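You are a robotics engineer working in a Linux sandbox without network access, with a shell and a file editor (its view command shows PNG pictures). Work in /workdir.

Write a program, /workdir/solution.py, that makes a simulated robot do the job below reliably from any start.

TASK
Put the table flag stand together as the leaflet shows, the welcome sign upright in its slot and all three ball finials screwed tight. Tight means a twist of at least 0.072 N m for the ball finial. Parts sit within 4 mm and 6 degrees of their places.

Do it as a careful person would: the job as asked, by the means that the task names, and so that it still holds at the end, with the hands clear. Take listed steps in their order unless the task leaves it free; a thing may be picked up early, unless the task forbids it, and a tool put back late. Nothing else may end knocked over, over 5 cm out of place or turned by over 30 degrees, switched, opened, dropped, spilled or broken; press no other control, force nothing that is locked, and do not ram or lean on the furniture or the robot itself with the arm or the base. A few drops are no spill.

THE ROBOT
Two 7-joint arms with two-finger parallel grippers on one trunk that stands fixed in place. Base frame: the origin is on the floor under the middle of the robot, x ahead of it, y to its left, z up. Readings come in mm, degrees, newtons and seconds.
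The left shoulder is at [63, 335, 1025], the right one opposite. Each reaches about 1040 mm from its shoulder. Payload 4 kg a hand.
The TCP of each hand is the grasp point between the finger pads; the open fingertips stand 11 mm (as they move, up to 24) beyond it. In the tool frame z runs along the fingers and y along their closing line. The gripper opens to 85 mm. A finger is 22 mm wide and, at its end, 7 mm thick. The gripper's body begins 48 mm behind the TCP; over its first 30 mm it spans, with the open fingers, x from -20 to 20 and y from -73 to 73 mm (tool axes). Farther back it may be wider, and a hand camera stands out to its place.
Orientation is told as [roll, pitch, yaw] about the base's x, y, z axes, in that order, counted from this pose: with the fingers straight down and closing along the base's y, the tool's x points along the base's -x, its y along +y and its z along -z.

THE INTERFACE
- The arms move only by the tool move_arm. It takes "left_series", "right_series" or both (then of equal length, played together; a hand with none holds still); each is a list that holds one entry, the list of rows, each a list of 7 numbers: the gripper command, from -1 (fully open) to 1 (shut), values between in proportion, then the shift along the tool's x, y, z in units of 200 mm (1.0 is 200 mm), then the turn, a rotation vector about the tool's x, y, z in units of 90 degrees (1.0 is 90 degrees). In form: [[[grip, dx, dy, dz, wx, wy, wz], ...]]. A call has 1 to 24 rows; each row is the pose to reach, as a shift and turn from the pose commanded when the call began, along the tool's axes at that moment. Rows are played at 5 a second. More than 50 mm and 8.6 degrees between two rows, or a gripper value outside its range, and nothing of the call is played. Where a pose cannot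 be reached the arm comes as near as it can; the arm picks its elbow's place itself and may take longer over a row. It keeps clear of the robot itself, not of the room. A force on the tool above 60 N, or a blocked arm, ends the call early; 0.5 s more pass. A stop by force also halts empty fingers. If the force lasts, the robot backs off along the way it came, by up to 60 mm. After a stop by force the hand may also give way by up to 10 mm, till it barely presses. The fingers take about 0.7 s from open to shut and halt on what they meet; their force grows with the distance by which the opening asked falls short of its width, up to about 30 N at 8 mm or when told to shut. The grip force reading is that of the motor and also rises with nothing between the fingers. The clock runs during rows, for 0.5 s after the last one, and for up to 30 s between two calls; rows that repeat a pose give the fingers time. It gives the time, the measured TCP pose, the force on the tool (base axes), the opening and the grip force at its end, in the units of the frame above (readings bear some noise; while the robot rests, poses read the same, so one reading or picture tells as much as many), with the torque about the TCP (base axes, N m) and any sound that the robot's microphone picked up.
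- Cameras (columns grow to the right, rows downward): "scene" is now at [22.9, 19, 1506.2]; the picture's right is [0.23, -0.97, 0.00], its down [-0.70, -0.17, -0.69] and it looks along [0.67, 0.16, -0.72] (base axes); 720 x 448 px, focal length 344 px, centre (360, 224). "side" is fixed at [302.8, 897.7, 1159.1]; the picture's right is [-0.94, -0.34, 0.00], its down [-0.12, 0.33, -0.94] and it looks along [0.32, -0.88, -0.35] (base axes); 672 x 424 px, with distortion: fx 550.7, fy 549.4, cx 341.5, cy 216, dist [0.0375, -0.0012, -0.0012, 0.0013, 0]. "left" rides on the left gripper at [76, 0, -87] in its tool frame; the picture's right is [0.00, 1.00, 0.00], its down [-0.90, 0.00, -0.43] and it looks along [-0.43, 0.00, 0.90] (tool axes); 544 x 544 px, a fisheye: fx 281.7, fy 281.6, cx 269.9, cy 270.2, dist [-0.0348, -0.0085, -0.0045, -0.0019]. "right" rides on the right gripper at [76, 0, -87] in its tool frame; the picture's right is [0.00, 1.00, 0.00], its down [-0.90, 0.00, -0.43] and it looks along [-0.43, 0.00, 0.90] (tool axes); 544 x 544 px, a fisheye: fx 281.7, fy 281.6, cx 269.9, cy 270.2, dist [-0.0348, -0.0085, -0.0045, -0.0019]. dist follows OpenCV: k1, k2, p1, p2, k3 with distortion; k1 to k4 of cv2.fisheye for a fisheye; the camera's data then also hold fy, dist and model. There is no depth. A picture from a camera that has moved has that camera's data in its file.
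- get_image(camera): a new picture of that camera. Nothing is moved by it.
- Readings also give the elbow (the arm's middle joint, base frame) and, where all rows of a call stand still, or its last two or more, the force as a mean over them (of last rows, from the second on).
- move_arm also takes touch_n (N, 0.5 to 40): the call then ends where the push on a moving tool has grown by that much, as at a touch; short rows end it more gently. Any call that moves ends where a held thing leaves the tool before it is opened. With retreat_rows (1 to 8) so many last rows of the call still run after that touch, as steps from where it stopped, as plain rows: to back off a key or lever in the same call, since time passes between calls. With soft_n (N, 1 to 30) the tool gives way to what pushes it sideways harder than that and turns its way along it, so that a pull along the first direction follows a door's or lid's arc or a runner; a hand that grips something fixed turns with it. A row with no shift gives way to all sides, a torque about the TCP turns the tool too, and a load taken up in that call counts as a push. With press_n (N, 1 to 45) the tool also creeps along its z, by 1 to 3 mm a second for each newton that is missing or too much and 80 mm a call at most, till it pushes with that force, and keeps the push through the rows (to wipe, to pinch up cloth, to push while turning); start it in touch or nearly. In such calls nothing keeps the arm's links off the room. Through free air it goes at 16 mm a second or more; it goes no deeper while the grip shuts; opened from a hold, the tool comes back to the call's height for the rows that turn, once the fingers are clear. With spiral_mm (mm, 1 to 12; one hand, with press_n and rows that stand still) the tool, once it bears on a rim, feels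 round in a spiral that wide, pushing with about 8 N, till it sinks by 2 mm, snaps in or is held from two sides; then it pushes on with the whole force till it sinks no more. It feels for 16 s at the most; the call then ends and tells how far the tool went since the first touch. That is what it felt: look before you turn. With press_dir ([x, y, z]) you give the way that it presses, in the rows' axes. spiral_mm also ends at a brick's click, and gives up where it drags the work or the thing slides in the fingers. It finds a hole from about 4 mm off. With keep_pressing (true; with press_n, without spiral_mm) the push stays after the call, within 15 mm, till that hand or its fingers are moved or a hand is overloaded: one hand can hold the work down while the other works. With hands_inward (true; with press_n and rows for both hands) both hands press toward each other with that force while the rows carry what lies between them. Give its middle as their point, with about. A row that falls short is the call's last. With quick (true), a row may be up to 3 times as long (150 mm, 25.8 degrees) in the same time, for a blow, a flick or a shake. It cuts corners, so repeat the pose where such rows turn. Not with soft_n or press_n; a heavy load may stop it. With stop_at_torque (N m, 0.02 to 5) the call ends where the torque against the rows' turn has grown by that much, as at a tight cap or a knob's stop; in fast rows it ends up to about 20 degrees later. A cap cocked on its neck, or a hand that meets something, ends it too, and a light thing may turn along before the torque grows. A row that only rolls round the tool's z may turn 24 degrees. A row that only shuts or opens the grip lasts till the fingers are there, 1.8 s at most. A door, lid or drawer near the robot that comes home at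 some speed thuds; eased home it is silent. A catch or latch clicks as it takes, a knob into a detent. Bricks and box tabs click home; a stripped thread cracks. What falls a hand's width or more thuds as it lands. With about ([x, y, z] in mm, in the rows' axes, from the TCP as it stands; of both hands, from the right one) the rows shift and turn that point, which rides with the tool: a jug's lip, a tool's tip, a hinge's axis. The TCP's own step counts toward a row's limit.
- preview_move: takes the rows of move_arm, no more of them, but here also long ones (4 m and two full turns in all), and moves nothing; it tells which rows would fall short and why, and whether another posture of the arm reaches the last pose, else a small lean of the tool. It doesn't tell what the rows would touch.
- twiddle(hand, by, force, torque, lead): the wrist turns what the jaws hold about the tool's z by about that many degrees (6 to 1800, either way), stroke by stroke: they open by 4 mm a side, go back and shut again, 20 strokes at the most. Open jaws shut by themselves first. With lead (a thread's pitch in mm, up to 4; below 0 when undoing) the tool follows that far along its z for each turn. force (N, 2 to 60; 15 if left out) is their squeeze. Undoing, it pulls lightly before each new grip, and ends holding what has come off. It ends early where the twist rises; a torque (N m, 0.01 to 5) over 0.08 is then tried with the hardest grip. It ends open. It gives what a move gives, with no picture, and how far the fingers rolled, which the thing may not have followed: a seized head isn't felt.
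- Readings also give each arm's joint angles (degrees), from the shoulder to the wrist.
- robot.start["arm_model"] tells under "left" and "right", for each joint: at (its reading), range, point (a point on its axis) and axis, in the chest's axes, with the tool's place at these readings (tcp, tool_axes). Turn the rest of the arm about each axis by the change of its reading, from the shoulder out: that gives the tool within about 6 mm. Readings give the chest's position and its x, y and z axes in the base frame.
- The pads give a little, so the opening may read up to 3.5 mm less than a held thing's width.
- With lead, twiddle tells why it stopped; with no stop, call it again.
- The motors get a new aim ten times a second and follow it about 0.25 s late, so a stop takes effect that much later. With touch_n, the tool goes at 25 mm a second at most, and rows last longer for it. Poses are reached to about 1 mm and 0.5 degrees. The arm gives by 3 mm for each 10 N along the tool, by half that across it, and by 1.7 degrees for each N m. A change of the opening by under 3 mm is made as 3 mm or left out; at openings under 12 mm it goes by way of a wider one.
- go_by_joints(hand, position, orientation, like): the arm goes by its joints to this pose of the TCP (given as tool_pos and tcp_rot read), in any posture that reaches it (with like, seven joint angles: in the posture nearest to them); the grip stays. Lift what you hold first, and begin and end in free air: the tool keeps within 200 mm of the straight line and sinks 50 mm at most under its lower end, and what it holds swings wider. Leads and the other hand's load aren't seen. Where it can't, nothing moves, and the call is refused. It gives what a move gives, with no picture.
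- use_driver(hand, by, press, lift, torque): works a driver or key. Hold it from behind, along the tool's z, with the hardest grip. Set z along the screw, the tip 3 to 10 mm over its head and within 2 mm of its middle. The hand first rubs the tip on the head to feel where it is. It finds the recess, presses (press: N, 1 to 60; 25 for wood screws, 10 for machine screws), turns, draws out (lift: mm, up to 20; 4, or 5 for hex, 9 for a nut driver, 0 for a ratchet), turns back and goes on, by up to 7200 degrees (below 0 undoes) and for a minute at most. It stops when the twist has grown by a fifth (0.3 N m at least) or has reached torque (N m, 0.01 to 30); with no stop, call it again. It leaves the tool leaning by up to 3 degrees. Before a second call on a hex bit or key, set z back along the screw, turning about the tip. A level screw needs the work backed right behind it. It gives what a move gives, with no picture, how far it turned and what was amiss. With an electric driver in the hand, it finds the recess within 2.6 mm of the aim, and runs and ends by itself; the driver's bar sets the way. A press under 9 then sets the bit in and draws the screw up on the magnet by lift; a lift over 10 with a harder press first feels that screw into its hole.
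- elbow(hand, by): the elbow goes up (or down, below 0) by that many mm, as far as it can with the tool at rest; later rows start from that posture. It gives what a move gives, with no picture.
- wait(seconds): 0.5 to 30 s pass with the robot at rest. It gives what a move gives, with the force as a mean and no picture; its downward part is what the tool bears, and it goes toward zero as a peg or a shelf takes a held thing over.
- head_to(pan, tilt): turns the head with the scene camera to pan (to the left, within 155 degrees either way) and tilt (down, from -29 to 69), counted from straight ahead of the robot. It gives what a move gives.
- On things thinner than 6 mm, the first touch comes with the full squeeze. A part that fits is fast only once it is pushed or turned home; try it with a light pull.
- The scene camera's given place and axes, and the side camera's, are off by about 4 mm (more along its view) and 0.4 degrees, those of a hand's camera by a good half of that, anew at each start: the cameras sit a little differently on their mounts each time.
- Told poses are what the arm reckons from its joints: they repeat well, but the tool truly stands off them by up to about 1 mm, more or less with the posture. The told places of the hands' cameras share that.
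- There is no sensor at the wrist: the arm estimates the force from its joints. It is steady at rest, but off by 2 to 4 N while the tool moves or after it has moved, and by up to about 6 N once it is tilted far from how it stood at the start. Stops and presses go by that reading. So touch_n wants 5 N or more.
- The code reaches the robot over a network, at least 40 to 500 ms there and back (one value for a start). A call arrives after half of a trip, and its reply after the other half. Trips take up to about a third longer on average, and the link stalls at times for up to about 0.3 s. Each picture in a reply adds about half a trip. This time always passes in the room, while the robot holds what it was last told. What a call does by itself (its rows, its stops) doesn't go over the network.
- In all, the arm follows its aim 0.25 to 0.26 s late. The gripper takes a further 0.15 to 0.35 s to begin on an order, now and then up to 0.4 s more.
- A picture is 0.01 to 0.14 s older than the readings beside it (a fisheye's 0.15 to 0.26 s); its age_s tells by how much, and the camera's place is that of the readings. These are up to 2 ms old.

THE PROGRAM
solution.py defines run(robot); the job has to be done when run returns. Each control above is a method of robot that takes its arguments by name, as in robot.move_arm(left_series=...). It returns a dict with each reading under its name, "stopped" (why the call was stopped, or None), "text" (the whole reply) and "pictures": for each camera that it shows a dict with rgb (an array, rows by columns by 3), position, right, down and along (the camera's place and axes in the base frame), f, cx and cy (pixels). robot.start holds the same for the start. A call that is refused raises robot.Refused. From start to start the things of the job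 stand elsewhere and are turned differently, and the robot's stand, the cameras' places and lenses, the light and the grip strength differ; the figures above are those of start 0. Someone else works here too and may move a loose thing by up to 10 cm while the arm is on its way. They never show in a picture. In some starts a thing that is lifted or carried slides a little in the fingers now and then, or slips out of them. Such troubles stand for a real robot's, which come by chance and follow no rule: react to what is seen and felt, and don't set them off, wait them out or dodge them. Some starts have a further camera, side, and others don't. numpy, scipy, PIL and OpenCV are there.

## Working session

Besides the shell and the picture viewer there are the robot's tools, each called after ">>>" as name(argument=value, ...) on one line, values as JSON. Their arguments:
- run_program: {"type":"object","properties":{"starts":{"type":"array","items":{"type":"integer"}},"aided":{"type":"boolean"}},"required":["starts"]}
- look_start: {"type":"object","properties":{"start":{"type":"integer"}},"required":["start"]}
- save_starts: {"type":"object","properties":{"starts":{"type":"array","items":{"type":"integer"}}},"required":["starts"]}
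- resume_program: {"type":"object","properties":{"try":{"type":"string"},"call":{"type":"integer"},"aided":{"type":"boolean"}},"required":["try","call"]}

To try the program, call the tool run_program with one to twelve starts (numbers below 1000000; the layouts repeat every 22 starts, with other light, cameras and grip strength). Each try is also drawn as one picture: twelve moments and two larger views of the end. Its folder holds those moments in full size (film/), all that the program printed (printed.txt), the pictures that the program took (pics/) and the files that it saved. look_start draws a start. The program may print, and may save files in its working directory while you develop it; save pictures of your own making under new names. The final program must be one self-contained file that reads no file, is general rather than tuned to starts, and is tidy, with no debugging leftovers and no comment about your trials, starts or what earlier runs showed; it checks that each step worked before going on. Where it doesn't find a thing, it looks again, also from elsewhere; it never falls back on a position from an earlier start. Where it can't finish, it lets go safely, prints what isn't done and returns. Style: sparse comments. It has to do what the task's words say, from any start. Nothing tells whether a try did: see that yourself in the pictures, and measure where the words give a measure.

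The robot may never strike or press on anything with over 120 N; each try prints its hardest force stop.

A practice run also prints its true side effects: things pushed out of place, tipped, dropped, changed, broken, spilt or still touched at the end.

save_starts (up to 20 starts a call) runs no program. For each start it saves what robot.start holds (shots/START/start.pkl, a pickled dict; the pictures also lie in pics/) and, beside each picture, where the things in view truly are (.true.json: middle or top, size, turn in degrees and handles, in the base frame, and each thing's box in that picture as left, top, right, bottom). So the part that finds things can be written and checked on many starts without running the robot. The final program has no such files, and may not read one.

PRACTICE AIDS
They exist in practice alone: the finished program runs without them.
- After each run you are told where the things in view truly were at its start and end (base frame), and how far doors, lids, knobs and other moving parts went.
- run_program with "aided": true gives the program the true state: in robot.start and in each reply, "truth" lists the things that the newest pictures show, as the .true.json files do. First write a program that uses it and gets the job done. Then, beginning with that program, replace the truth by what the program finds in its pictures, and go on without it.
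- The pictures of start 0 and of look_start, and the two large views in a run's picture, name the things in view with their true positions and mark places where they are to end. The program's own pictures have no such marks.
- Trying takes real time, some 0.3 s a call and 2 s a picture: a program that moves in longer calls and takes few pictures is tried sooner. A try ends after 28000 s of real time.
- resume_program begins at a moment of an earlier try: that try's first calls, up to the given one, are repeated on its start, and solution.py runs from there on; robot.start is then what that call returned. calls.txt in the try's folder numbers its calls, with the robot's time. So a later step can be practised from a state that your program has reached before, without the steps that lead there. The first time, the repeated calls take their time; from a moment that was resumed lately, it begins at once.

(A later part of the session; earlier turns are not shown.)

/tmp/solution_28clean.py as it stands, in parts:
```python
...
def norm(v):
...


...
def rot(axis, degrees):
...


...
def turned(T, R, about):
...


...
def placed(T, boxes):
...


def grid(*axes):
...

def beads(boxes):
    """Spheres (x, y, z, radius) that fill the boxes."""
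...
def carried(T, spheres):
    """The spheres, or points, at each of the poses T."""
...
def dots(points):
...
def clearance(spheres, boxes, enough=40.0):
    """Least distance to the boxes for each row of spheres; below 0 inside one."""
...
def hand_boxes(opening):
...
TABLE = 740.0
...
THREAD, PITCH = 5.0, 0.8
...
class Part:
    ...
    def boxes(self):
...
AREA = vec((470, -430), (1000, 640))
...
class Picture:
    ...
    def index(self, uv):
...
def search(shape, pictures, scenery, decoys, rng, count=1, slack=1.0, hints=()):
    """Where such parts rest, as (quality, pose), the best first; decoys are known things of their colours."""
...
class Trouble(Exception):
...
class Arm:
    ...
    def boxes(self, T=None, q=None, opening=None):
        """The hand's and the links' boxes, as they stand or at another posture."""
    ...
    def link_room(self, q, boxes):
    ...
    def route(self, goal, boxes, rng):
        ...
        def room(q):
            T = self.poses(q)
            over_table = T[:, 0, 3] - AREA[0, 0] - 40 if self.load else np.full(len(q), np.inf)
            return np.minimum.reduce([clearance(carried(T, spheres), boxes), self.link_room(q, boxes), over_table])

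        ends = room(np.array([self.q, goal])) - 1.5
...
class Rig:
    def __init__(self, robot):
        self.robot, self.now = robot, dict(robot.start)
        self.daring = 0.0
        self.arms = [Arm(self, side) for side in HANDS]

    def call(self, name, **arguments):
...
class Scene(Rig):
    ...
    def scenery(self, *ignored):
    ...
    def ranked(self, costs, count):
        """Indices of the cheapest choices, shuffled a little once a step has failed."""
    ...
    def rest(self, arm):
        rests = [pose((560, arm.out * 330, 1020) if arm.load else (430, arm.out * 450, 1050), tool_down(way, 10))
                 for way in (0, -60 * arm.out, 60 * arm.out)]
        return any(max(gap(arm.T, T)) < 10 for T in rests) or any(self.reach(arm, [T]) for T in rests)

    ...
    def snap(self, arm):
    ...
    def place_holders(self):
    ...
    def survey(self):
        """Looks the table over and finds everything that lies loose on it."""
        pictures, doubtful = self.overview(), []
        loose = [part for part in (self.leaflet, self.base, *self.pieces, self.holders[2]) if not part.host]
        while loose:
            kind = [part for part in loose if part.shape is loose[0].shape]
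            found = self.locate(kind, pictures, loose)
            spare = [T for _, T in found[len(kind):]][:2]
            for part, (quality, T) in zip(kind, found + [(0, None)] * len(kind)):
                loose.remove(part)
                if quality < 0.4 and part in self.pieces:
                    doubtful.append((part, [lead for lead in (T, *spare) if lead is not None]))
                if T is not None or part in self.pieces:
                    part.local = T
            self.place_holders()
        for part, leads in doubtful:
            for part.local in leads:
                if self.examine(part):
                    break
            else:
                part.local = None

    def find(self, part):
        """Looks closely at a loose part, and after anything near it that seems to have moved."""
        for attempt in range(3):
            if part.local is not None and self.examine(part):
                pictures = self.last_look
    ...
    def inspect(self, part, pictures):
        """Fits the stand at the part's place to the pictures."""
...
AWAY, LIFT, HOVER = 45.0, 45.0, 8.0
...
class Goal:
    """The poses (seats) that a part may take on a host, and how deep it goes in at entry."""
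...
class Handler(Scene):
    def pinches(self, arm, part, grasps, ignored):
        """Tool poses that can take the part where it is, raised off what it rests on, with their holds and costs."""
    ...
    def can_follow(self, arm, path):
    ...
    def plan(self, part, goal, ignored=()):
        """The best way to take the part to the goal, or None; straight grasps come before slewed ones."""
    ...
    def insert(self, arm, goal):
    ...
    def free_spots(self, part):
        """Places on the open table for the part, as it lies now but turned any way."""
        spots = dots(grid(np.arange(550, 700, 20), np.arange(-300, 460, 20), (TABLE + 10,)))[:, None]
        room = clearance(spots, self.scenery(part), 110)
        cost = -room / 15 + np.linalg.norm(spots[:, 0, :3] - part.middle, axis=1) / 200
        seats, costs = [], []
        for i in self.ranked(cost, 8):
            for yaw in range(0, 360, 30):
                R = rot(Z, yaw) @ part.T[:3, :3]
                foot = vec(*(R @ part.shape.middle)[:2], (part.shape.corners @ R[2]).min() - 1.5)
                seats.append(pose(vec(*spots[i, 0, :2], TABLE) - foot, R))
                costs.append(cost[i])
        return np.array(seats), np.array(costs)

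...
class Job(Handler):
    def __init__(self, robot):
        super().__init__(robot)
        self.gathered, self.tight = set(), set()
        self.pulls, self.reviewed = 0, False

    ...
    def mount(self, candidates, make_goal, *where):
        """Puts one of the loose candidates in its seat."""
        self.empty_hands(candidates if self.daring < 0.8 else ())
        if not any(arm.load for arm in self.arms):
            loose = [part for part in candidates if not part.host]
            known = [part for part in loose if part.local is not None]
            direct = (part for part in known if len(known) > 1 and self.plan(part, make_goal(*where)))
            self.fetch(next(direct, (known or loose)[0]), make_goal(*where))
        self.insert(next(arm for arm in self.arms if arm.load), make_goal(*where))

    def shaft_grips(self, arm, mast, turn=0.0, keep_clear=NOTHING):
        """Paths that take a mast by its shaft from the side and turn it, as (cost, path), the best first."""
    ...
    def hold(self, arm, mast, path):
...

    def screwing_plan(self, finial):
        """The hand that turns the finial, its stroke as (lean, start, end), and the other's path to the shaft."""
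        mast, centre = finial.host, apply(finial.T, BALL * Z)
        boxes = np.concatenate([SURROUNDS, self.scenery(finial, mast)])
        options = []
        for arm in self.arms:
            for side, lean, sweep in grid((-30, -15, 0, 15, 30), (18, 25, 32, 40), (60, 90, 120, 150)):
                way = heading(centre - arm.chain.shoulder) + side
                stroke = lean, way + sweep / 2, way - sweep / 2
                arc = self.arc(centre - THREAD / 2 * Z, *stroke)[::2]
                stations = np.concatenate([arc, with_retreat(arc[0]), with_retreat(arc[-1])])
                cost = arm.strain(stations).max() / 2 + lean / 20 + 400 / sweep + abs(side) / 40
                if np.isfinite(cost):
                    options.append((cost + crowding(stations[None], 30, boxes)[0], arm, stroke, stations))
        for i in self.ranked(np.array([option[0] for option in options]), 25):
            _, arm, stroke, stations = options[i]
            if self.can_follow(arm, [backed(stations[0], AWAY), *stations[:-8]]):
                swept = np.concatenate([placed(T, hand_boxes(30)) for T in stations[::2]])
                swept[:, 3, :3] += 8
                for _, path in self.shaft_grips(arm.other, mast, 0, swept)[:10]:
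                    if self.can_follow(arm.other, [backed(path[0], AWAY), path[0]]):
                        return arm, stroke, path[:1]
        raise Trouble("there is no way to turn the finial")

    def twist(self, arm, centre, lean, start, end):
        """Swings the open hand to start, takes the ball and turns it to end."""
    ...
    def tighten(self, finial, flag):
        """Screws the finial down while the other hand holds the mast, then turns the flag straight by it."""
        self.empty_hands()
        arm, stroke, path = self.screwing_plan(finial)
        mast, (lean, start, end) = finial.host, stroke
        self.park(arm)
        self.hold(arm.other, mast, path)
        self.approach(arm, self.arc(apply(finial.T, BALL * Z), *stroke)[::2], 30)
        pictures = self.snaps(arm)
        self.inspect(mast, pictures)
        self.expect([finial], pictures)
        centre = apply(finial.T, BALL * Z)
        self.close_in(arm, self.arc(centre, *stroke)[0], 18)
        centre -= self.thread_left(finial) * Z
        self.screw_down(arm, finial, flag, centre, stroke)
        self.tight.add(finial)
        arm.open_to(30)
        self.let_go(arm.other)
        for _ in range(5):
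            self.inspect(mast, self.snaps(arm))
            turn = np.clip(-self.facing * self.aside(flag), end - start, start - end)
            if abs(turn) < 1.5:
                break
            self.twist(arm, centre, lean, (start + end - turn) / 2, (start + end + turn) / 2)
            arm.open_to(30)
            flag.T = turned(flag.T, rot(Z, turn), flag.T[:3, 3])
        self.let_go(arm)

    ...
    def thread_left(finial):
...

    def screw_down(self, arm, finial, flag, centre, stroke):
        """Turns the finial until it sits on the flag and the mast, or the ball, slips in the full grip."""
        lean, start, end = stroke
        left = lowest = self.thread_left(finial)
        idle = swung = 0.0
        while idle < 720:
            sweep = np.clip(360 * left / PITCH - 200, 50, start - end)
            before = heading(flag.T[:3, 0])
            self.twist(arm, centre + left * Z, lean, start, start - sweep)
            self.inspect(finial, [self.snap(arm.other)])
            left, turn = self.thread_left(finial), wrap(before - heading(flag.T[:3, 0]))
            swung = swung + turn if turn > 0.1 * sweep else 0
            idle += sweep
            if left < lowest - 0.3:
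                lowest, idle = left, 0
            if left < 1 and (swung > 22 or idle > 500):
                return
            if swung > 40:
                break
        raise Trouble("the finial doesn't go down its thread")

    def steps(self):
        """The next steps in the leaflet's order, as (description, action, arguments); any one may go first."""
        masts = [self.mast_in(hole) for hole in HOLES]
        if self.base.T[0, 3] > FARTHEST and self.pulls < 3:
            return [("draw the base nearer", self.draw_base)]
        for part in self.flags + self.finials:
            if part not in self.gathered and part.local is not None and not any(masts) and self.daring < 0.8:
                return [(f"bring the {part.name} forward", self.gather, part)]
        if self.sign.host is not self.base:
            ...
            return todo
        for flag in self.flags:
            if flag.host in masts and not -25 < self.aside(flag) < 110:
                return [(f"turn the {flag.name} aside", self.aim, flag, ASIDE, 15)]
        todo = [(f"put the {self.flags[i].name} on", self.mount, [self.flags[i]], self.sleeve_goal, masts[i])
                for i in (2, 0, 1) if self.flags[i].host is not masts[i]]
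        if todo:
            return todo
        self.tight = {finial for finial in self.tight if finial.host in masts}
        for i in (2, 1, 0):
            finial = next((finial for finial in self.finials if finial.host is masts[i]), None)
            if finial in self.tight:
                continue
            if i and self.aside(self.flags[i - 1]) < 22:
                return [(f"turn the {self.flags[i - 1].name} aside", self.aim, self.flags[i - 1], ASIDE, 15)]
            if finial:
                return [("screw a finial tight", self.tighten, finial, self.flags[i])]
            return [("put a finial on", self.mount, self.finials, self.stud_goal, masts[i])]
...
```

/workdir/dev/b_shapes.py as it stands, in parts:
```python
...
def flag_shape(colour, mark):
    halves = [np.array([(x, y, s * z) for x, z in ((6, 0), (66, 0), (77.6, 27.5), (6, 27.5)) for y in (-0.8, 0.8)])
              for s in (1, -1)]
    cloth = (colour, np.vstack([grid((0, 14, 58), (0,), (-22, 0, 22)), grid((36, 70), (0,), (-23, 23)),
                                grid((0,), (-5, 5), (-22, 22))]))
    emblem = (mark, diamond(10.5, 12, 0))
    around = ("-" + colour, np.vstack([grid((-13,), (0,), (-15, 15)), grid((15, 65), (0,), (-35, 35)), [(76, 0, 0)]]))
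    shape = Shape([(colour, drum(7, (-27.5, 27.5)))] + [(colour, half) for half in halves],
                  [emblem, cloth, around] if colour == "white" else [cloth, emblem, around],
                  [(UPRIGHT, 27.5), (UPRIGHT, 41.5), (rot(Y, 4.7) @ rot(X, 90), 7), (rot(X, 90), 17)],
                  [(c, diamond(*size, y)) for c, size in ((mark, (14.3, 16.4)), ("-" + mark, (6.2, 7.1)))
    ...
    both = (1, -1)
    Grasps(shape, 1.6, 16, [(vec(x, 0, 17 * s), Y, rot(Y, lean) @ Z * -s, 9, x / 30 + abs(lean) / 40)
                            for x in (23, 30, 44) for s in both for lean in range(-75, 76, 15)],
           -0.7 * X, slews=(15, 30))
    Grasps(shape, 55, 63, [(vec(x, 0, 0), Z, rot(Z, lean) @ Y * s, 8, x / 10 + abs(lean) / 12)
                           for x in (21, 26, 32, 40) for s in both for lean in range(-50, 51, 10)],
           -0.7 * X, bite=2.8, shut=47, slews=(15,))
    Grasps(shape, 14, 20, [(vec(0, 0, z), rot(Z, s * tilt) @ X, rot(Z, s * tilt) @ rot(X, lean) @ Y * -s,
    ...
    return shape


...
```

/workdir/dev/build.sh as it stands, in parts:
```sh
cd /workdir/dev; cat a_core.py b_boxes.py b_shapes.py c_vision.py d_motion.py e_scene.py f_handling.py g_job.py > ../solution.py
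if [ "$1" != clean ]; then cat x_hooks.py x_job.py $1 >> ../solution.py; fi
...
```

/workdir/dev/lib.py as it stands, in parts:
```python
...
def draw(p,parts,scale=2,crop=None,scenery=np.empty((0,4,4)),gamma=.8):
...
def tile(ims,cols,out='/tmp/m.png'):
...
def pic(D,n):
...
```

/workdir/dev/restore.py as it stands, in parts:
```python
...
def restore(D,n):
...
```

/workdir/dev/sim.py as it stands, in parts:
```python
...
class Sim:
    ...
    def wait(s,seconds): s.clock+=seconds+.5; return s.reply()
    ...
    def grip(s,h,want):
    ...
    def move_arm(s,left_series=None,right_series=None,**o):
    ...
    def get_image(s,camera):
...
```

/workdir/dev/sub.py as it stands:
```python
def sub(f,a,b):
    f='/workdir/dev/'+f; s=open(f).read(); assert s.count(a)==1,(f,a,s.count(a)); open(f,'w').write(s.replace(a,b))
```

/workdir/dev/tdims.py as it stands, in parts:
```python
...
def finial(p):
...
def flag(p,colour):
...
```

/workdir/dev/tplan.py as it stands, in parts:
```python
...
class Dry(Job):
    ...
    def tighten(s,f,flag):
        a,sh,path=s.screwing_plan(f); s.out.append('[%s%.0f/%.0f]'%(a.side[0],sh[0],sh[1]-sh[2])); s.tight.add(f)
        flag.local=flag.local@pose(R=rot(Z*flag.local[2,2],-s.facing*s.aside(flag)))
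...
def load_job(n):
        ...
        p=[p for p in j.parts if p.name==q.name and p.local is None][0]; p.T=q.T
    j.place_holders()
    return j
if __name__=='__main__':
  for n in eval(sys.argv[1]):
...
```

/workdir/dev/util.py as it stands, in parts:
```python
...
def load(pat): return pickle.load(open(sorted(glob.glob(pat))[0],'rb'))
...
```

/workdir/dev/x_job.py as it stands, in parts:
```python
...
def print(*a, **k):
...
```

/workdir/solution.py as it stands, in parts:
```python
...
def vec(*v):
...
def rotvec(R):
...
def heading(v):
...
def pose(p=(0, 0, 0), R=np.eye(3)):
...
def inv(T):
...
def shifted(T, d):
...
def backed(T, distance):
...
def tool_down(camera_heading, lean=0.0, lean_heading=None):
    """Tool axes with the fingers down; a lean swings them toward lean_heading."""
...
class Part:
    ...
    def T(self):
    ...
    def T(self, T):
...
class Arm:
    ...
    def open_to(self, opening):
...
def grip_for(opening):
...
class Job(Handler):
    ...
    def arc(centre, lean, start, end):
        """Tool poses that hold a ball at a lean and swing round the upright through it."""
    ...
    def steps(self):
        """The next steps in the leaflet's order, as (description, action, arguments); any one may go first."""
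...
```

```bash
cd /workdir/dev; cat > ttw3.py <<'EOF'
import re,sys,pickle,numpy as np
wrap=lambda d:(d+180)%360-180
for D in sys.argv[1:]:
    for b in open(D+'/log.txt').read().split('screwing_plan')[1:]:
        L=b.split('STEP')[0].split('\n'); rows=[]; xy=np.array(eval(re.findall(r'array\((\[.*?\])',L[0])[1]))[:2]; sweep=0; g=0
        for l in L:
            if ' twist ' in l: sweep=float(l.split()[2]); g=float(l.split()[6].split('/')[1]) or g
            if ' inspect ' in l:
                n=int(re.search(r' p([\d,]+)',l).group(1).split(',')[-1]); t=pickle.load(open(D+'/p%03d.pkl'%n,'rb'))['truth']
                f=[x for x in t if 'finial' in x['name'] and np.linalg.norm(x['centre'][:2]-xy)<15]; m=[x for x in t if x['name'].endswith('mast') and np.linalg.norm(x['centre'][:2]-xy)<15]
                if f and m: rows.append((sweep,f[0]['yaw'],m[0]['yaw'],g,f[0]['centre'][2]-m[0]['centre'][2])); sweep=0
        r=np.array(rows)
        if len(r)<5: continue
        df,dm=wrap(np.diff(r[:,1])),wrap(np.diff(r[:,2])); rel=-np.cumsum(df-dm); k=np.flatnonzero((r[1:,3]>15)&(r[1:,0]<0))[-4:]
        print(D[-2:],'g%.0f'%np.median(r[:,3]),'|',' '.join('%d(h%d b%d m%d)'%(rel[i],-r[i+1,0],-df[i],-dm[i]) for i in k),'end',rel[-1])
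EOF
python ttw3.py /workdir/runs/028_start*
```

```text
21 g44 | 2193(h50 b17 m9) 2194(h50 b28 m27) 2195(h50 b27 m26) 2196(h50 b27 m26) end 2196.0
21 g44 | 2045(h50 b50 m-1) 2096(h50 b51 m0) 2146(h50 b50 m0) 2191(h50 b46 m1) end 2191.0
21 g44 | 2200(h50 b29 m25) 2202(h50 b37 m35) 2202(h50 b15 m15) 2204(h50 b21 m19) end 2204.0
45 g21 | 2113(h50 b50 m0) 2162(h50 b49 m0) 2186(h50 b45 m21) 2187(h50 b20 m19) end 2187.0
45 g21 | 2092(h50 b50 m0) 2141(h50 b49 m0) 2179(h50 b43 m5) 2180(h50 b37 m36) end 2179.0
45 g21 | 2163(h50 b49 m0) 2179(h50 b19 m3) 2180(h50 b9 m8) 2180(h50 b22 m22) end 2180.0
46 g32 | 2122(h50 b50 m0) 2171(h50 b50 m1) 2190(h50 b42 m23) 2190(h5 b5 m5) end 2190.0
46 g32 | 2095(h50 b50 m0) 2145(h50 b50 m0) 2189(h50 b46 m2) 2192(h50 b33 m30) end 2192.0
46 g32 | 2200(h50 b6 m3) 2200(h50 b22 m22) 2201(h50 b8 m7) 2201(h4 b4 m4) end 2201.0
47 g23 | 2107(h50 b51 m0) 2156(h50 b49 m0) 2187(h50 b43 m12) 2187(h50 b22 m22) end 2188.0
47 g23 | 2094(h50 b50 m0) 2144(h50 b50 m0) 2180(h50 b38 m2) 2182(h50 b32 m30) end 2182.0
47 g23 | 2178(h50 b45 m1) 2180(h50 b18 m16) 2181(h50 b19 m18) 2182(h3 b3 m2) end 2182.0
48 g39 | 1924(h120 b119 m0) 2044(h120 b120 m0) 2148(h104 b104 m0) 2195(h120 b95 m48) end 2194.0
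48 g39 | 2086(h50 b50 m0) 2136(h50 b50 m0) 2185(h50 b50 m1) 2192(h50 b36 m29) end 2192.0
48 g39 | 2141(h50 b50 m0) 2190(h50 b49 m0) 2201(h50 b38 m27) 2201(h24 b24 m24) end 2201.0
49 g40 | 2179(h50 b48 m0) 2190(h50 b15 m4) 2190(h50 b29 m29) 2190(h18 b18 m18) end 2190.0
49 g40 | 2179(h50 b50 m0) 2191(h50 b31 m19) 2192(h50 b2 m1) 2192(h50 b33 m33) end 2192.0
49 g40 | 2186(h50 b50 m1) 2197(h50 b14 m3) 2198(h50 b30 m29) 2199(h11 b11 m10) end 2199.0
50 g40 | 2181(h50 b49 m0) 2197(h50 b31 m15) 2197(h50 b36 m36) 2198(h15 b15 m14) end 2198.0
50 g40 | 2143(h50 b50 m0) 2189(h50 b48 m2) 2196(h50 b21 m14) 2195(h50 b18 m19) end 2196.0
50 g40 | 2008(h50 b51 m-1) 2058(h50 b50 m0) 2108(h50 b50 m0) 2158(h50 b49 m-1) end 2157.0
51 g26 | 2109(h50 b50 m0) 2159(h50 b50 m0) 2184(h50 b28 m3) 2188(h50 b49 m45) end 2188.0
51 g26 | 2091(h50 b50 m-1) 2141(h50 b50 m0) 2182(h50 b43 m2) 2182(h50 b50 m50) end 2182.0
51 g26 | 2145(h50 b50 m0) 2190(h50 b47 m2) 2192(h50 b15 m13) 2194(h50 b20 m18) end 2193.0
52 g40 | 2140(h50 b50 m0) 2186(h50 b48 m2) 2192(h50 b41 m35) 2191(h8 b8 m9) end 2191.0
52 g40 | 2110(h50 b50 m0) 2159(h50 b50 m1) 2190(h50 b41 m10) 2190(h50 b42 m42) end 2190.0
52 g40 | 2087(h50 b50 m0) 2137(h50 b51 m1) 2187(h50 b50 m0) 2199(h50 b34 m22) end 2199.0
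53 g28 | 2104(h50 b50 m0) 2154(h50 b50 m0) 2192(h50 b40 m2) 2193(h50 b32 m31) end 2193.0
53 g28 | 2109(h50 b50 m0) 2159(h50 b50 m0) 2187(h50 b46 m18) 2188(h50 b40 m39) end 2187.0
53 g28 | 1852(h104 b104 m0) 1901(h50 b49 m0) 1951(h50 b50 m0) 2001(h50 b50 m0) end 2002.0
56 g28 | 1944(h150 b150 m1) 2094(h150 b150 m0) 2190(h126 b118 m22) 2191(h150 b72 m71) end 2192.0
56 g28 | 2166(h50 b49 m0) 2192(h50 b33 m7) 2193(h50 b34 m33) 2194(h120 b84 m83) end 2194.0
```

```bash
cd /workdir; ls pics start0/pics | head -40; ls runs/028_start45 | grep -v "^p[0-9]\|^f[0-9]"; python -c "
import pickle;d=pickle.load(open('runs/028_start45/p110.pkl','rb'));print(d['truth'])" | cut -c1-1500
```

```text
pics:

start0/pics:
000_left.json
000_left.png
000_right.json
000_right.png
000_scene.json
000_scene.png
000_side.json
000_side.png
calls.txt
film
film.png
log.txt
pics
printed.txt
solution.py
[{'name': 'flag stand base', 'centre': [738.0, 81.0, 755.0], 'size': [240.0, 75.0, 30.0], 'yaw': -93.0, 'tilt': 0, 'foot_top_z': [740.0, 770.0]}, {'name': 'short mast', 'centre': [748.0, -10.0, 818.0], 'size': [18.0, 18.0, 137.0], 'yaw': -18.0, 'tilt': 0, 'foot_top_z': [749.0, 886.0]}, {'name': 'pink flag', 'centre': [781.0, 142.0, 851.0], 'size': [85.0, 14.0, 55.0], 'yaw': -51.0, 'tilt': 1, 'foot_top_z': [822.0, 879.0]}, {'name': 'tall mast', 'centre': [752.0, 80.0, 835.0], 'size': [18.0, 18.0, 172.0], 'yaw': 14.0, 'tilt': 0, 'foot_top_z': [749.0, 921.0]}, {'name': 'red flag', 'centre': [775.0, 53.0, 886.0], 'size': [85.0, 14.0, 55.0], 'yaw': -49.0, 'tilt': 1, 'foot_top_z': [857.0, 914.0]}, {'name': 'short mast', 'centre': [758.0, 170.0, 818.0], 'size': [18.0, 18.0, 137.0], 'yaw': 68.0, 'tilt': 0, 'foot_top_z': [749.0, 886.0]}, {'name': 'white flag', 'centre': [746.0, -45.0, 851.0], 'size': [85.0, 14.0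, 55.0], 'yaw': -92.0, 'tilt': 1, 'foot_top_z': [823.0, 879.0]}, {'name': 'welcome sign', 'centre': [714.0, 82.0, 766.0], 'size': [100.0, 4.0, 36.0], 'yaw': -94.0, 'tilt': 0, 'foot_top_z': [748.0, 784.0]}, {'name': 'ball finial', 'centre': [576.0, 132.0, 749.0], 'size': [18.0, 18.0, 30.0], 'yaw': -37.0, 'tilt': 88, 'foot_top_z': [739.0, 758.0]}, {'name': 'ball finial', 'centre': [654.0, -40.0, 749.0], 'size': [18.0, 18.0, 30.0], 'yaw': 133.0, 'tilt': 88, 'foot_top_z': [738.0, 759.0]}, {'name': 'ball finial', 'centre': [748.0, -10.0, 899.0], 'size': [18.0, 18.0, 30.0], 'yaw': -1
```

```bash
cd /workdir/dev; cat > ttw4.py <<'EOF'
import re,sys,pickle,numpy as np
from scipy.spatial.transform import Rotation
for D in sys.argv[1:]:
    for b in open(D+'/log.txt').read().split('screwing_plan')[1:]:
        L=b.split('STEP')[0].split('\n'); rows=[]; side='left' if 'left' in L[0] else 'right'; g=0; sweep=0
        for l in L:
            if ' twist ' in l: sweep=float(l.split()[2]); g=float(l.split()[6].split('/')[1])
            if ' inspect ' in l and g>15 and sweep:
                n=int(re.search(r' p([\d,]+)',l).group(1).split(',')[-1]); r=pickle.load(open(D+'/p%03d.pkl'%n,'rb'))['now']
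                z=-Rotation.from_euler('xyz',r[side+'_tcp_rot'],degrees=True).as_matrix()[:,2]
                rows.append((z@r[side+'_torque']/z[2],g)); sweep=0
        if len(rows)<5: continue
        r=np.array(rows); print(D[-2:],'g%.0f'%r[:,1].mean(),'lean %.0f'%np.degrees(np.arccos(-z[2])),' '.join('%3.0f'%(100*x) for x in r[-14:,0]))
EOF
python ttw4.py /workdir/runs/028_start*
```

```text
21 g44 lean 18  -7 -21 -32 -16 -21 -17  -1  -7 -17 -18  -5  -9  10   2
21 g44 lean 18 -18 -14 -28 -21 -15 -11   3 -10 -24  -5 -20  -3 -11  -3
21 g44 lean 18  -9  -3 -25 -17  -9  -9   5 -14  -8  12  -9   1  -7   3
45 g21 lean 40   6  13   6  12  23  24  14  13   2  13   6  -4   7  37
45 g21 lean 32   3  27   4  -5  -8   2  10   1  15  11   3  20  33  12
45 g21 lean 18   8  16   4  17  24   2  -9   5  17   7   7  19 -12   0
46 g32 lean 40 -10 -18   2 -11 -13 -22  -5 -15   1 -16 -16 -14  -5  17
46 g32 lean 32 -11 -13  -4 -22  -9 -19 -21 -17 -25  -5 -17  13   6   5
46 g32 lean 18 -12  -3  -9  -3 -16  -9 -12  -5 -19 -12 -15  15  -5  -6
47 g23 lean 25  -3  -4   4  -8 -10   6   4   0  15  -2  13  16   9   8
47 g23 lean 25 -16  -2 -23 -14 -14 -16  -7  -6  -7  -6   5 -12 -14  19
47 g23 lean 18  -6  -0 -14  -7  -8 -12  -9  -8   1  12   4 -17 -17  -6
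48 g39 lean 40  -7  -2  -8 -16   6   3  -5  -2 -33   5  -8  -4  -9 -17
48 g39 lean 32 -27 -13 -27 -13   2 -21 -31  -1   3 -16   5 -10  -2   0
48 g39 lean 18   9  -3 -13  11  -2   5  -9  -4 -11   2 -10   5  12   6
49 g40 lean 32   6  -7  -7  -5  -2  -6  -9 -17 -18   9 -11   3   2  15
49 g40 lean 25   2  -8  -6  10 -10  -3   7   6  11   5  -3  16   7  23
49 g40 lean 18 -18   8 -17   0  10  -1   5   3  -1  -4   1   6  -1   1
50 g40 lean 25  -4 -13 -11 -15 -13   0 -19 -11 -13   0  -6  -7 -10  10
50 g40 lean 18 -19  -3  -6 -11 -17  -4 -10 -17 -11  -6 -16   4  12   1
50 g40 lean 18  -5  -6 -12 -10  -2 -16 -11  -6 -14  -8 -11 -13  -4  -4
51 g26 lean 18  26  -8  -4   8  11  -7  -1  14  -3   5   5  -0 -13   3
51 g26 lean 18 -10 -11  14  13   8  13  -3  -4  -3  -2  14   9   6  -9
51 g26 lean 18  17  -2  26   2  17  -5  -0   0 -11 -19   5   7   1 -15
52 g40 lean 32 -12 -18 -15 -17 -27 -14 -14 -23  -9 -23   4  -9 -10  -2
52 g40 lean 40  -1  20  -5  -9  13   9  11 -19 -38 -15 -18 -31  -8 -23
52 g40 lean 25   9  10  -3   2   2  10  -2  11  10  -2 -20  -7  -2   5
53 g28 lean 32 -23  -5  -8 -22 -16 -15  -8  -6 -17  -9 -22 -15 -12  -3
53 g28 lean 25  -4   3  -3   6   0 -12  -8  -3  -1 -12 -10   3  -9 -10
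53 g28 lean 18 -14  -7  11   1   0   5   8   9  -1  -2   3   8  -3   2
56 g28 lean 18  13   6   7  18  27  14   6  21  15  16  27  10  26  21
56 g28 lean 25   4   4   9   7  -6   7   7  22 -16  -2 -18  -8   1  10
```

```bash
cd /workdir/dev; cat > mkexp.py <<'EOF'
import pickle,sys
S=pickle.load(open('/workdir/shots/0/start.pkl','rb'))
src=''.join(open(f'/workdir/dev/{f}.py').read() for f in 'a_core b_boxes b_shapes c_vision d_motion e_scene f_handling g_job'.split())
src+='\nARM=%r\nnp.set_printoptions(precision=2,suppress=True,linewidth=170)\n'%(S['arm_model'],)+open(sys.argv[1]).read()
compile(src,'x','exec'); open('/workdir/solution.py','w').write(src)
EOF
cat > e1.py <<'EOF'
def run(robot):
    robot.start.setdefault('arm_model',ARM)
    j=Job(robot); arm=j.arms[1]; h=arm.other
    centre=backed(arm.T,-16)[:3,3]; lean,start=40,84.9
    def yaws():
        t=robot.get_image(camera='left').get('truth') or []
        y={x['name'][:5]:x['yaw'] for x in t if x['name'] in('white flag',) or x['name'] in('ball finial','short mast') and norm(vec(*x['centre'])[:2]-centre[:2])<10}
        return y, wrap(y.get('ball ',0)-y.get('short',0))
    def raw(a,steps,**o):
        back=inv(a.T); rows=[[float(v) for v in (g,*(back@T)[:3,3]/200,*rotvec((back@T)[:3,:3])/90)] for T,g in steps]; a.grip=steps[-1][1]
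        r=robot.move_arm(**{a.side+'_series':[rows]},**o); j.now.update(r); return r
    def slide(a,g,d,n,tag):
        T0=a.T; raw(a,[(T0,g)]); o=[]
        for k in range(1,n+1):
            r=raw(a,[(shifted(T0,-d*k*Z),g)]*2); o.append('%.1f:%.0f'%(T0[2,3]-a.T[2,3],r[a.side+'_wrist_force'][2]))
        r=robot.wait(seconds=5); o.append('later %.0f'%r[a.side+'_wrist_force'][2])
        print(tag,a.side,*o,'grip',r[a.side+'_finger_force']); raw(a,[(a.T,grip_for(30))]); raw(a,[(T0,grip_for(30))]*2)
    arm.open_to(30); h.open_to(26)
    slide(h,grip_for(28),1.5,4,'open'); slide(h,1.0,1.5,7,'shut'); h.open_to(0)
    slide(arm,grip_for(30),1.2,3,'open'); slide(arm,1.0,1.2,5,'shut')
    print(yaws())
    for thr in (.03,.05,.08,.08,.08,.08,.12,.16):
        now=start+wrap(heading(arm.T[:3,0])-start)
        raw(arm,[(T,grip_for(30)) for T in (arm.T,*j.arc(centre,lean,now,start))]); raw(arm,[(arm.T,1.0)])
        r=raw(arm,[(backed(pose(centre,tool_down(w,lean)),16),1.0) for w in np.linspace(start,start-40,13)],stop_at_torque=thr)
        print(thr,'turned %.0f'%wrap(start-heading(arm.T[:3,0])),str(r['stopped'])[:120],yaws())
EOF
python mkexp.py e1.py
```

```text
(no output)
```

>>> resume_program(try="028_start45", call=640, aided=true)

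```text
start 45: the program ran to its end; ended at 1369 s after 71 calls; force stops 0; side effects: flags mast0 is still touched; flags finial2 is still touched; flags sign is still touched; picture: runs/030_start45/film.png
truly, at the start (base frame, mm): flag stand base middle [738.0, 81.0, 755.0], turned -94.0 degrees; short mast middle [641.0, 335.0, 816.0], turned -23.0 degrees; pink flag middle [713.0, -205.0, 781.0], turned 168.0 degrees; tall mast middle [770.0, 281.0, 833.0], turned -23.0 degrees; red flag middle [635.0, -247.0, 767.0], turned -160.0 degrees; short mast middle [705.0, 308.0, 816.0], turned -23.0 degrees; white flag middle [584.0, -15.0, 767.0], turned 155.0 degrees; welcome sign middle [630.0, 100.0, 766.0], turned -90.0 degrees; ball finial middle [576.0, 132.0, 749.0], turned -37.0 degrees; ball finial middle [654.0, -40.0, 749.0], turned 133.0 degrees; ball finial middle [641.0, 203.0, 749.0], turned 46.0 degrees; flag holder middle [754.0, -187.0, 761.0], turned -99.0 degrees
truly, at the end (base frame, mm): flag stand base middle [738.0, 81.0, 755.0], turned -93.0 degrees; short mast middle [747.0, -9.0, 818.0], turned -34.0 degrees; pink flag middle [781.0, 143.0, 851.0], turned -51.0 degrees; tall mast middle [752.0, 80.0, 835.0], turned 14.0 degrees; red flag middle [775.0, 53.0, 886.0], turned -50.0 degrees; short mast middle [758.0, 170.0, 818.0], turned 68.0 degrees; white flag middle [736.0, -42.0, 851.0], turned -109.0 degrees; welcome sign middle [713.0, 83.0, 766.0], turned -93.0 degrees; ball finial middle [576.0, 132.0, 749.0], turned -37.0 degrees; ball finial middle [654.0, -40.0, 749.0], turned 133.0 degrees; ball finial middle [747.0, -9.0, 894.0], turned 170.0 degrees; sign holder middle [630.0, 100.0, 748.0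], turned -90.0 degrees; flag holder middle [754.0, -187.0, 761.0], turned -99.0 degrees; leaflet middle [970.0, 131.0, 873.0], turned -94.0 degrees; mast holder middle [705.0, 307.0, 754.0], turned -113.0 degrees
open left 1.3:1 3.5:0 4.8:-2 5.6:-0 later -0 grip 0.0
shut left 0.3:1 0.4:4 0.5:8 0.8:14 7.1:15 7.3:16 10.5:15 later 15 grip 20.9
open right 0.9:-2 3.2:-1 2.5:-2 later -2 grip 0.1
shut right 0.2:-1 0.2:1 0.5:5 0.6:8 2.5:11 later 12 grip 20.7
({'short': -27.0, 'white': -102.0, 'ball ': -60.0}, -33.0)
0.03 turned 11 stopped in row 6 (right hand): the torque grew by the amount asked; the commanded pose is now the measured one ({'short': -27.0, 'white': -102.0, 'ball ': -71.0}, -44.0)
0.05 turned 40 None ({'short': -27.0, 'white': -102.0, 'ball ': -111.0}, -84.0)
0.08 turned 40 None ({'short': -27.0, 'white': -102.0, 'ball ': -150.0}, -123.0)
0.08 turned 2 stopped in row 3 (right hand): the torque grew by the amount asked; the commanded pose is now the measured one ({'short': -27.0, 'white': -102.0, 'ball ': -152.0}, -125.0)
0.08 turned 4 stopped in row 4 (right hand): the torque grew by the amount asked; the commanded pose is now the measured one ({'short': -27.0, 'white': -102.0, 'ball ': -156.0}, -129.0)
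0.08 turned 0 stopped in row 3 (right hand): the torque grew by the amount asked; the commanded pose is now the measured one ({'short': -27.0, 'white': -102.0, 'ball ': -156.0}, -129.0)
0.12 turned 4 stopped in row 4 (right hand): the torque grew by the amount asked; the commanded pose is now the measured one ({'short': -27.0, 'white': -102.0, 'ball ': -160.0}, -133.0)
0.16 turned 40 None ({'short': -34.0, 'white': -109.0, 'ball ': 170.0}, -156.0)
```

```bash
cp /tmp/solution_28clean.py /workdir/solution.py; cd /workdir/dev; export OMP_NUM_THREADS=1; python - <<'EOF'
from sub import sub
import re
s=open('g_job.py').read()
a=s.index('    def screw_down('); b=s.index('    def steps(')
s=s[:a]+'''    def screw_down(self, arm, finial, flag, centre, stroke):
        """Turns the finial until it sits on the flag and the mast, or the ball, slips in the full grip."""
        lean, start, end = stroke
        left, first = self.thread_left(finial), heading(flag.T[:3, 0])
        to_go, spent, swung = self.to_go.get(finial, 360 * THREAD / PITCH), 0.0, 0.0
        while spent < 4000 and swung < 70:
            sweep = 50 if swung > 20 else np.clip(to_go - 130, 50, start - end)
            self.twist(arm, centre + left * Z, lean, start, start - sweep)
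            self.inspect(finial, [self.snap(arm.other)])
            left, swung = self.thread_left(finial), wrap(first - heading(flag.T[:3, 0]))
            spent, to_go = spent + sweep, to_go - sweep
            if left > 1.5:
                to_go = max(to_go, 360 * (left - 1) / PITCH)
            elif swung > (30 if to_go < 0 else 70) or to_go < -500:
                return
            self.to_go[finial] = to_go
        raise Trouble("the finial doesn't go down its thread")

'''+s[b:]
open('g_job.py','w').write(s)
sub('g_job.py','''self.gathered, self.tight = set(), set()''','''self.gathered, self.tight, self.to_go = set(), set(), {}''')
sub('g_job.py','''        self.tight = {finial for finial in self.tight if finial.host in masts}
''','')
sub('g_job.py','''        self.insert(next(arm for arm in self.arms if arm.load), make_goal(*where))
''','''        arm = next(arm for arm in self.arms if arm.load)
        self.tight.discard(arm.load)
        self.to_go.pop(arm.load, None)
        self.insert(arm, make_goal(*where))
''')
sub('g_job.py','''    def screwing_plan(self, finial):''','''    def screwing_plan(self, finial, flag):''')
sub('g_job.py','''self.screwing_plan(finial)''','''self.screwing_plan(finial, flag)''')
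sub('g_job.py','''        for i in self.ranked(np.array([option[0] for option in options]), 25):
            _, arm, stroke, stations = options[i]
            if self.can_follow(arm, [backed(stations[0], AWAY), *stations[:-8]]):
                swept = np.concatenate([placed(T, hand_boxes(30)) for T in stations[::2]])
                swept[:, 3, :3] += 8
                for _, path in self.shaft_grips(arm.other, mast, 0, swept)[:10]:
''','''        for flag_swing, i in grid((75, 0), self.ranked(np.array([option[0] for option in options]), 25)):
            _, arm, stroke, stations = options[i]
            if self.can_follow(arm, [backed(stations[0], AWAY), *stations[:-8]]):
                swept = np.concatenate([placed(T, hand_boxes(30)) for T in stations[::2]])
                swept[:, 3, :3] += 8
                swept = np.concatenate([swept] + [placed(turned(flag.T, rot(Z, -turn), centre), flag.shape.boxes[1:])
                                                  for turn in range(0, flag_swing, 8)])
                for _, path in self.shaft_grips(arm.other, mast, 0, swept)[:10]:
''')
sub('tplan.py','s.screwing_plan(f)','s.screwing_plan(f,flag)')
sub('d_motion.py','''            over_table = T[:, 0, 3] - AREA[0, 0] - 40 if self.load else np.full(len(q), np.inf)
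            return np.minimum.reduce([clearance(carried(T, spheres), boxes), self.link_room(q, boxes), over_table])
''','''            least = np.minimum(clearance(carried(T, spheres), boxes), self.link_room(q, boxes))
            over_table = np.minimum(T[:, 0, 3] - AREA[0, 0], self.rig.span[1] - T[:, 1, 3]) - 40
            return np.minimum(least, over_table) if self.load else least
''')
sub('d_motion.py','''        self.daring = 0.0
''','''        self.daring = 0.0
        self.span = vec(0, 0)  # the stretch of y where things have been seen, so that there is table
''')
sub('e_scene.py','''        rests = [pose((560, arm.out * 330, 1020) if arm.load else (430, arm.out * 450, 1050), tool_down(way, 10))
                 for way in (0, -60 * arm.out, 60 * arm.out)]
''','''        spot = (560, min(arm.out * 330, self.span[1] - 70), 1020) if arm.load else (430, arm.out * 450, 1050)
        rests = [pose(spot, tool_down(way, 10)) for way in (0, -60 * arm.out, 60 * arm.out)]
''')
sub('e_scene.py','''            else:
                part.local = None

''','''            else:
                part.local = None
        ys = np.append(beads(self.scenery(self.leaflet))[:, 1], self.span)
        self.span = vec(ys.min(), ys.max())

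''')
sub('f_handling.py','''        spots = dots(grid(np.arange(550, 700, 20), np.arange(-300, 460, 20), (TABLE + 10,)))[:, None]
''','''        spots = dots(grid(np.arange(550, 700, 20), np.arange(self.span[0], self.span[1] - 60, 20), (TABLE + 10,)))[:, None]
''')
sub('tplan.py','''    j.place_holders()
''','''    j.place_holders(); ys=beads(j.scenery(j.leaflet))[:,1]; j.span=vec(ys.min(),ys.max())
''')
sub('restore.py','''    return j
def sketch''','''    ys=beads(j.scenery(j.leaflet))[:,1]; j.span=vec(ys.min(),ys.max())
    return j
def sketch''')
EOF
cat > t_tmp.py <<'EOF'
from restore import *
j=restore('028_start44',17); f=j.flags[2]
print(f.T, j.holders[2].T, j.span)
ps=[pic('028_start44',n) for n in (16,17)]
tile([draw(p,[f,j.holders[2]],3,(f.middle,110)) for p in ps],2)
EOF
python t_tmp.py; grep -v "^ *[0-9]* *!" ../runs/028_start44/log.txt | head -30 | cut -c1-160
```

```text
[[ -0.08   0.06  -1.   784.23]
 [ -0.83   0.56   0.1   33.62]
 [  0.56   0.83   0.   747.08]
 [  0.     0.     0.     1.  ]] [[ -0.11   0.99   0.   694.67]
 [ -0.99  -0.11   0.   -44.99]
 [  0.    -0.     1.   739.98]
 [  0.     0.     0.     1.  ]] [-118.6   439.45]
     0 survey 
    87  survey []
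    87 review 
   112 examine base True p14 [752.3 180.7 754.3] err [ 0.3 -0.3 -0.7] yaw -94/-94 tilt 0/0
   112 STEP ['bring the pink flag forward'] cpu 9
   112 STEP ['bring the red flag forward'] cpu 10
   112 STEP ['bring the white flag forward'] cpu 10
   125 examine white flag True p16 [781.4   4.5 766.8] err [-0.6 -0.5 -0.2] yaw -96/-96 tilt 90/90
   125 set_aside white flag
   125  set_aside False
   125 set_aside white flag
   125  set_aside False
   125 STEP ['bring the ball finial forward'] cpu 13
   125 STEP ['bring the ball finial forward'] cpu 13
   125 STEP ['bring the ball finial forward'] cpu 14
   125 STEP ['put the sign in its slot'] cpu 14
   146 examine welcome sign True p18 [628.3 129.9 766.6] err [ 0.3 -0.1  0.6] yaw 57/-122 tilt 1/0
   146 pick welcome sign left w4 slew 0 lean 1 [628.3 130.2 792.7]
   166  close_in left open 4.0 off [0.3 0.4 0.2] F [-1.6, 0.2, 0.0] | f1 p19 welcom 54/84 d[ 0.6 -0.3  0. ] err [ 0.9 -0.3  0.6] yaw 58/-122 tilt 1/0
   169  fit_load f2 p20 welcom 45/67 d[-0.5 -0.8 -0.2] err [-0.9 -0.9  0.4] yaw 59/-122 tilt 3/0
   182  carry True lean 3
   209  fit_load f3 p21,22,23 base 287/475 220/310 209/296 d[-0.9 -1.  -0.8] err [-0.6 -1.4 -0.8] yaw -94/-94 tilt 0/0; welcom 32/49 72/99 76/101 d[-0.2 -0.4 -1
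   211  carry False lean 1
   214  fit_load f4 p24,25 base 311/476 204/297 d[ 0.1  0.1 -0.8] err [-0.4 -1.2 -0.8] yaw -94/-94 tilt 0/0; welcom 35/47 86/102 d[ 0.1  0.4 -0. ] err [-0.9 -1.
   220  fit_load f5 p26,27 base 329/487 236/315 d[-0.  -0.1 -1.1] err [-0.4 -1.3 -1.1] yaw -94/-94 tilt 0/0; welcom 23/44 45/52 d[ 0.1  0.1 -0.3] err [-1.  -1.3
   220  offset [ 0.5 -0.1  0.1]
   228  offset [ 0.3 -0.1  0.1]
   228  confirm f6 p28,29 base 329/508 293/366 d[-0.3  0.2 -0.8] err [-0.6 -1.  -0.8] yaw -94/-94 tilt 0/0; welcom 51/84 60/66 d[-0.4  0.4 -1. ] err [-1.3 -1.2 
   228 STEP ['set a mast', 'set a mast', 'set a mast'] cpu 19
   256 examine short mast True p31 [584.5 358.8 814.8] err [-0.5 -1.2 -1.2] yaw 122/0 tilt 0/0
```

View /tmp/m.png

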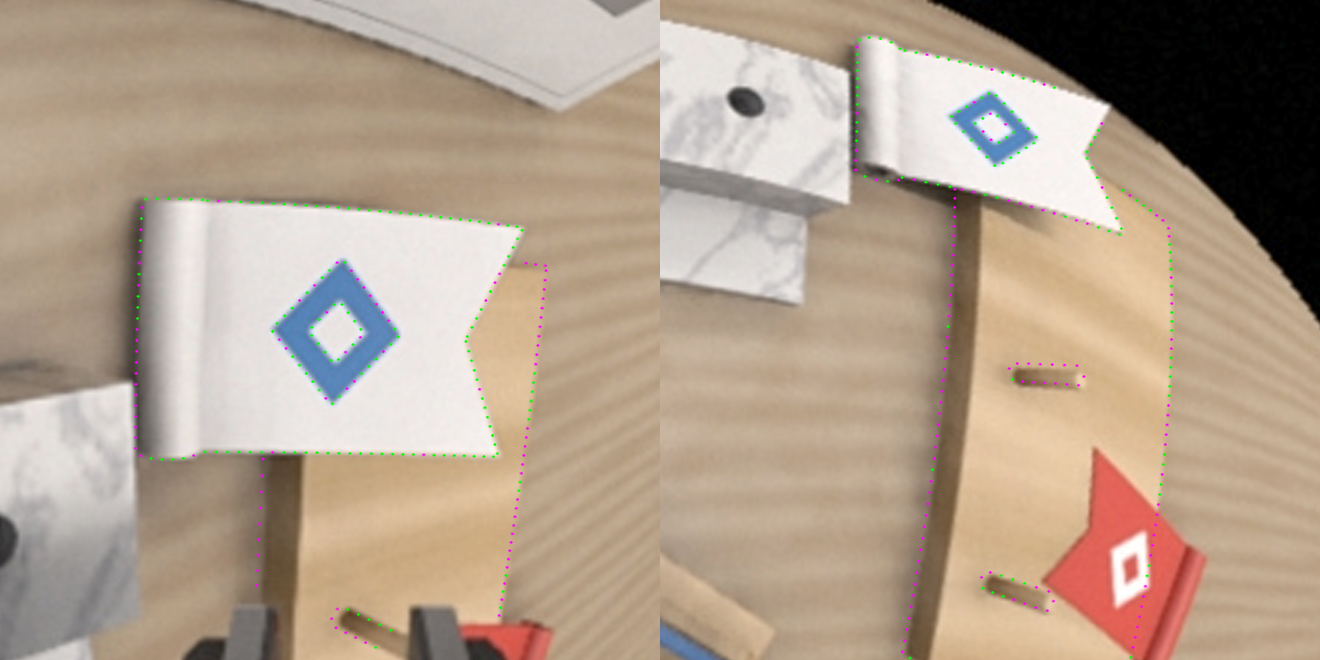

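```bash
cd /workdir/dev; export OMP_NUM_THREADS=1; python - <<'EOF'
from sub import sub
sub('b_shapes.py','''                            for x in (23, 30, 44) for s in both for lean in range(-75, 76, 15)],
           -0.7 * X, slews=(15, 30))
''','''                            for x in (23, 30, 44) for s in both for lean in range(-75, 76, 15)]
           + [(vec(59 + abs(z) / 3, 0, z), Y, rot(Y, lean) @ -X, 9, 7 + abs(lean) / 40)
              for z in (-18, -9, 0, 9, 18) for lean in range(-60, 61, 15)],
           -0.7 * X, slews=(15, 30))
''')
sub('b_shapes.py','bite=2.8, shut=47, slews=(15,))','bite=2.8, shut=47, slews=(15, 30))')
EOF
cat > t_tmp2.py <<'EOF'
from restore import *
j=restore('028_start44',17); f=j.flags[2]
for a in j.arms:
  for g in f.shape.grasps:
    T,h,c=j.pinches(a,f,g,())
    if len(T): print(a.side,g.width,g.slew,len(T),c[:3],h[0][:3,3],h[0][:3,2],T[0][:3,2])
T0=f.T; rng=np.random.default_rng(0)
for k in range(8):
    f.T=turned(shifted(T0,rng.normal(0,1,3)*(1,1,0)),rot(Z,rng.normal(0,1)),T0[:3,3])
    p=j.plan(f,Goal(None,*j.free_spots(f),15)); print(p and (p.arm.side,p.grasps.width,p.grasps.slew,round(p.cost,1),p.hold[:3,3],p.T[:3,2]))
EOF
python t_tmp2.py
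```

```text
left 1.6 0.0 2 [14.44 15.43] [82.28  0.   29.29] [-0.71 -0.   -0.71] [ 0.76  0.51 -0.4 ]
left 1.6 -15 2 [16.08 16.78] [75.82  0.   -1.02] [-0.87  0.   -0.5 ] [ 0.72  0.5  -0.48]
left 1.6 -30 2 [17.21 17.91] [ 78.82   0.   -10.02] [-0.87 -0.   -0.5 ] [ 0.83  0.29 -0.48]
right 1.6 0.0 18 [9.4  9.68 9.76] [ 80.41   0.   -13.87] [-0.97 -0.   -0.26] [ 0.34  0.77 -0.54]
right 1.6 15 6 [15.06 15.25 15.42] [84.91  0.   22.14] [-0.97  0.   -0.26] [ 0.13  0.83 -0.54]
right 1.6 -15 14 [12.2  12.26 12.26] [ 80.41   0.   -13.87] [-0.97 -0.   -0.26] [ 0.52  0.66 -0.54]
right 1.6 30 2 [17.83 18.53] [81.82  0.   25.98] [-0.87 -0.   -0.5 ] [ 0.16  0.86 -0.48]
right 1.6 -30 16 [15.2 15.2 15.6] [ 80.95   0.   -18.  ] [-1. -0. -0.] [ 0.48  0.67 -0.56]
('right', 1.6, 0.0, np.float64(6.2), array([ 80.41,   0.  , -13.87]), array([ 0.33,  0.77, -0.54]))
('right', 1.6, 0.0, np.float64(6.2), array([ 80.41,  -0.  , -13.87]), array([ 0.32,  0.78, -0.54]))
('right', 1.6, 0.0, np.float64(6.2), array([ 80.41,  -0.  , -13.87]), array([ 0.34,  0.77, -0.54]))
('right', 1.6, 0.0, np.float64(6.2), array([ 80.41,   0.  , -13.87]), array([ 0.35,  0.77, -0.54]))
('right', 1.6, 0.0, np.float64(6.2), array([ 80.41,   0.  , -13.87]), array([ 0.32,  0.78, -0.54]))
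('right', 1.6, 0.0, np.float64(6.2), array([ 80.41,  -0.  , -13.87]), array([ 0.33,  0.77, -0.54]))
('right', 1.6, 0.0, np.float64(6.2), array([ 80.41,   0.  , -13.87]), array([ 0.35,  0.77, -0.54]))
('right', 1.6, 0.0, np.float64(6.2), array([ 80.41,   0.  , -13.87]), array([ 0.34,  0.77, -0.54]))
```

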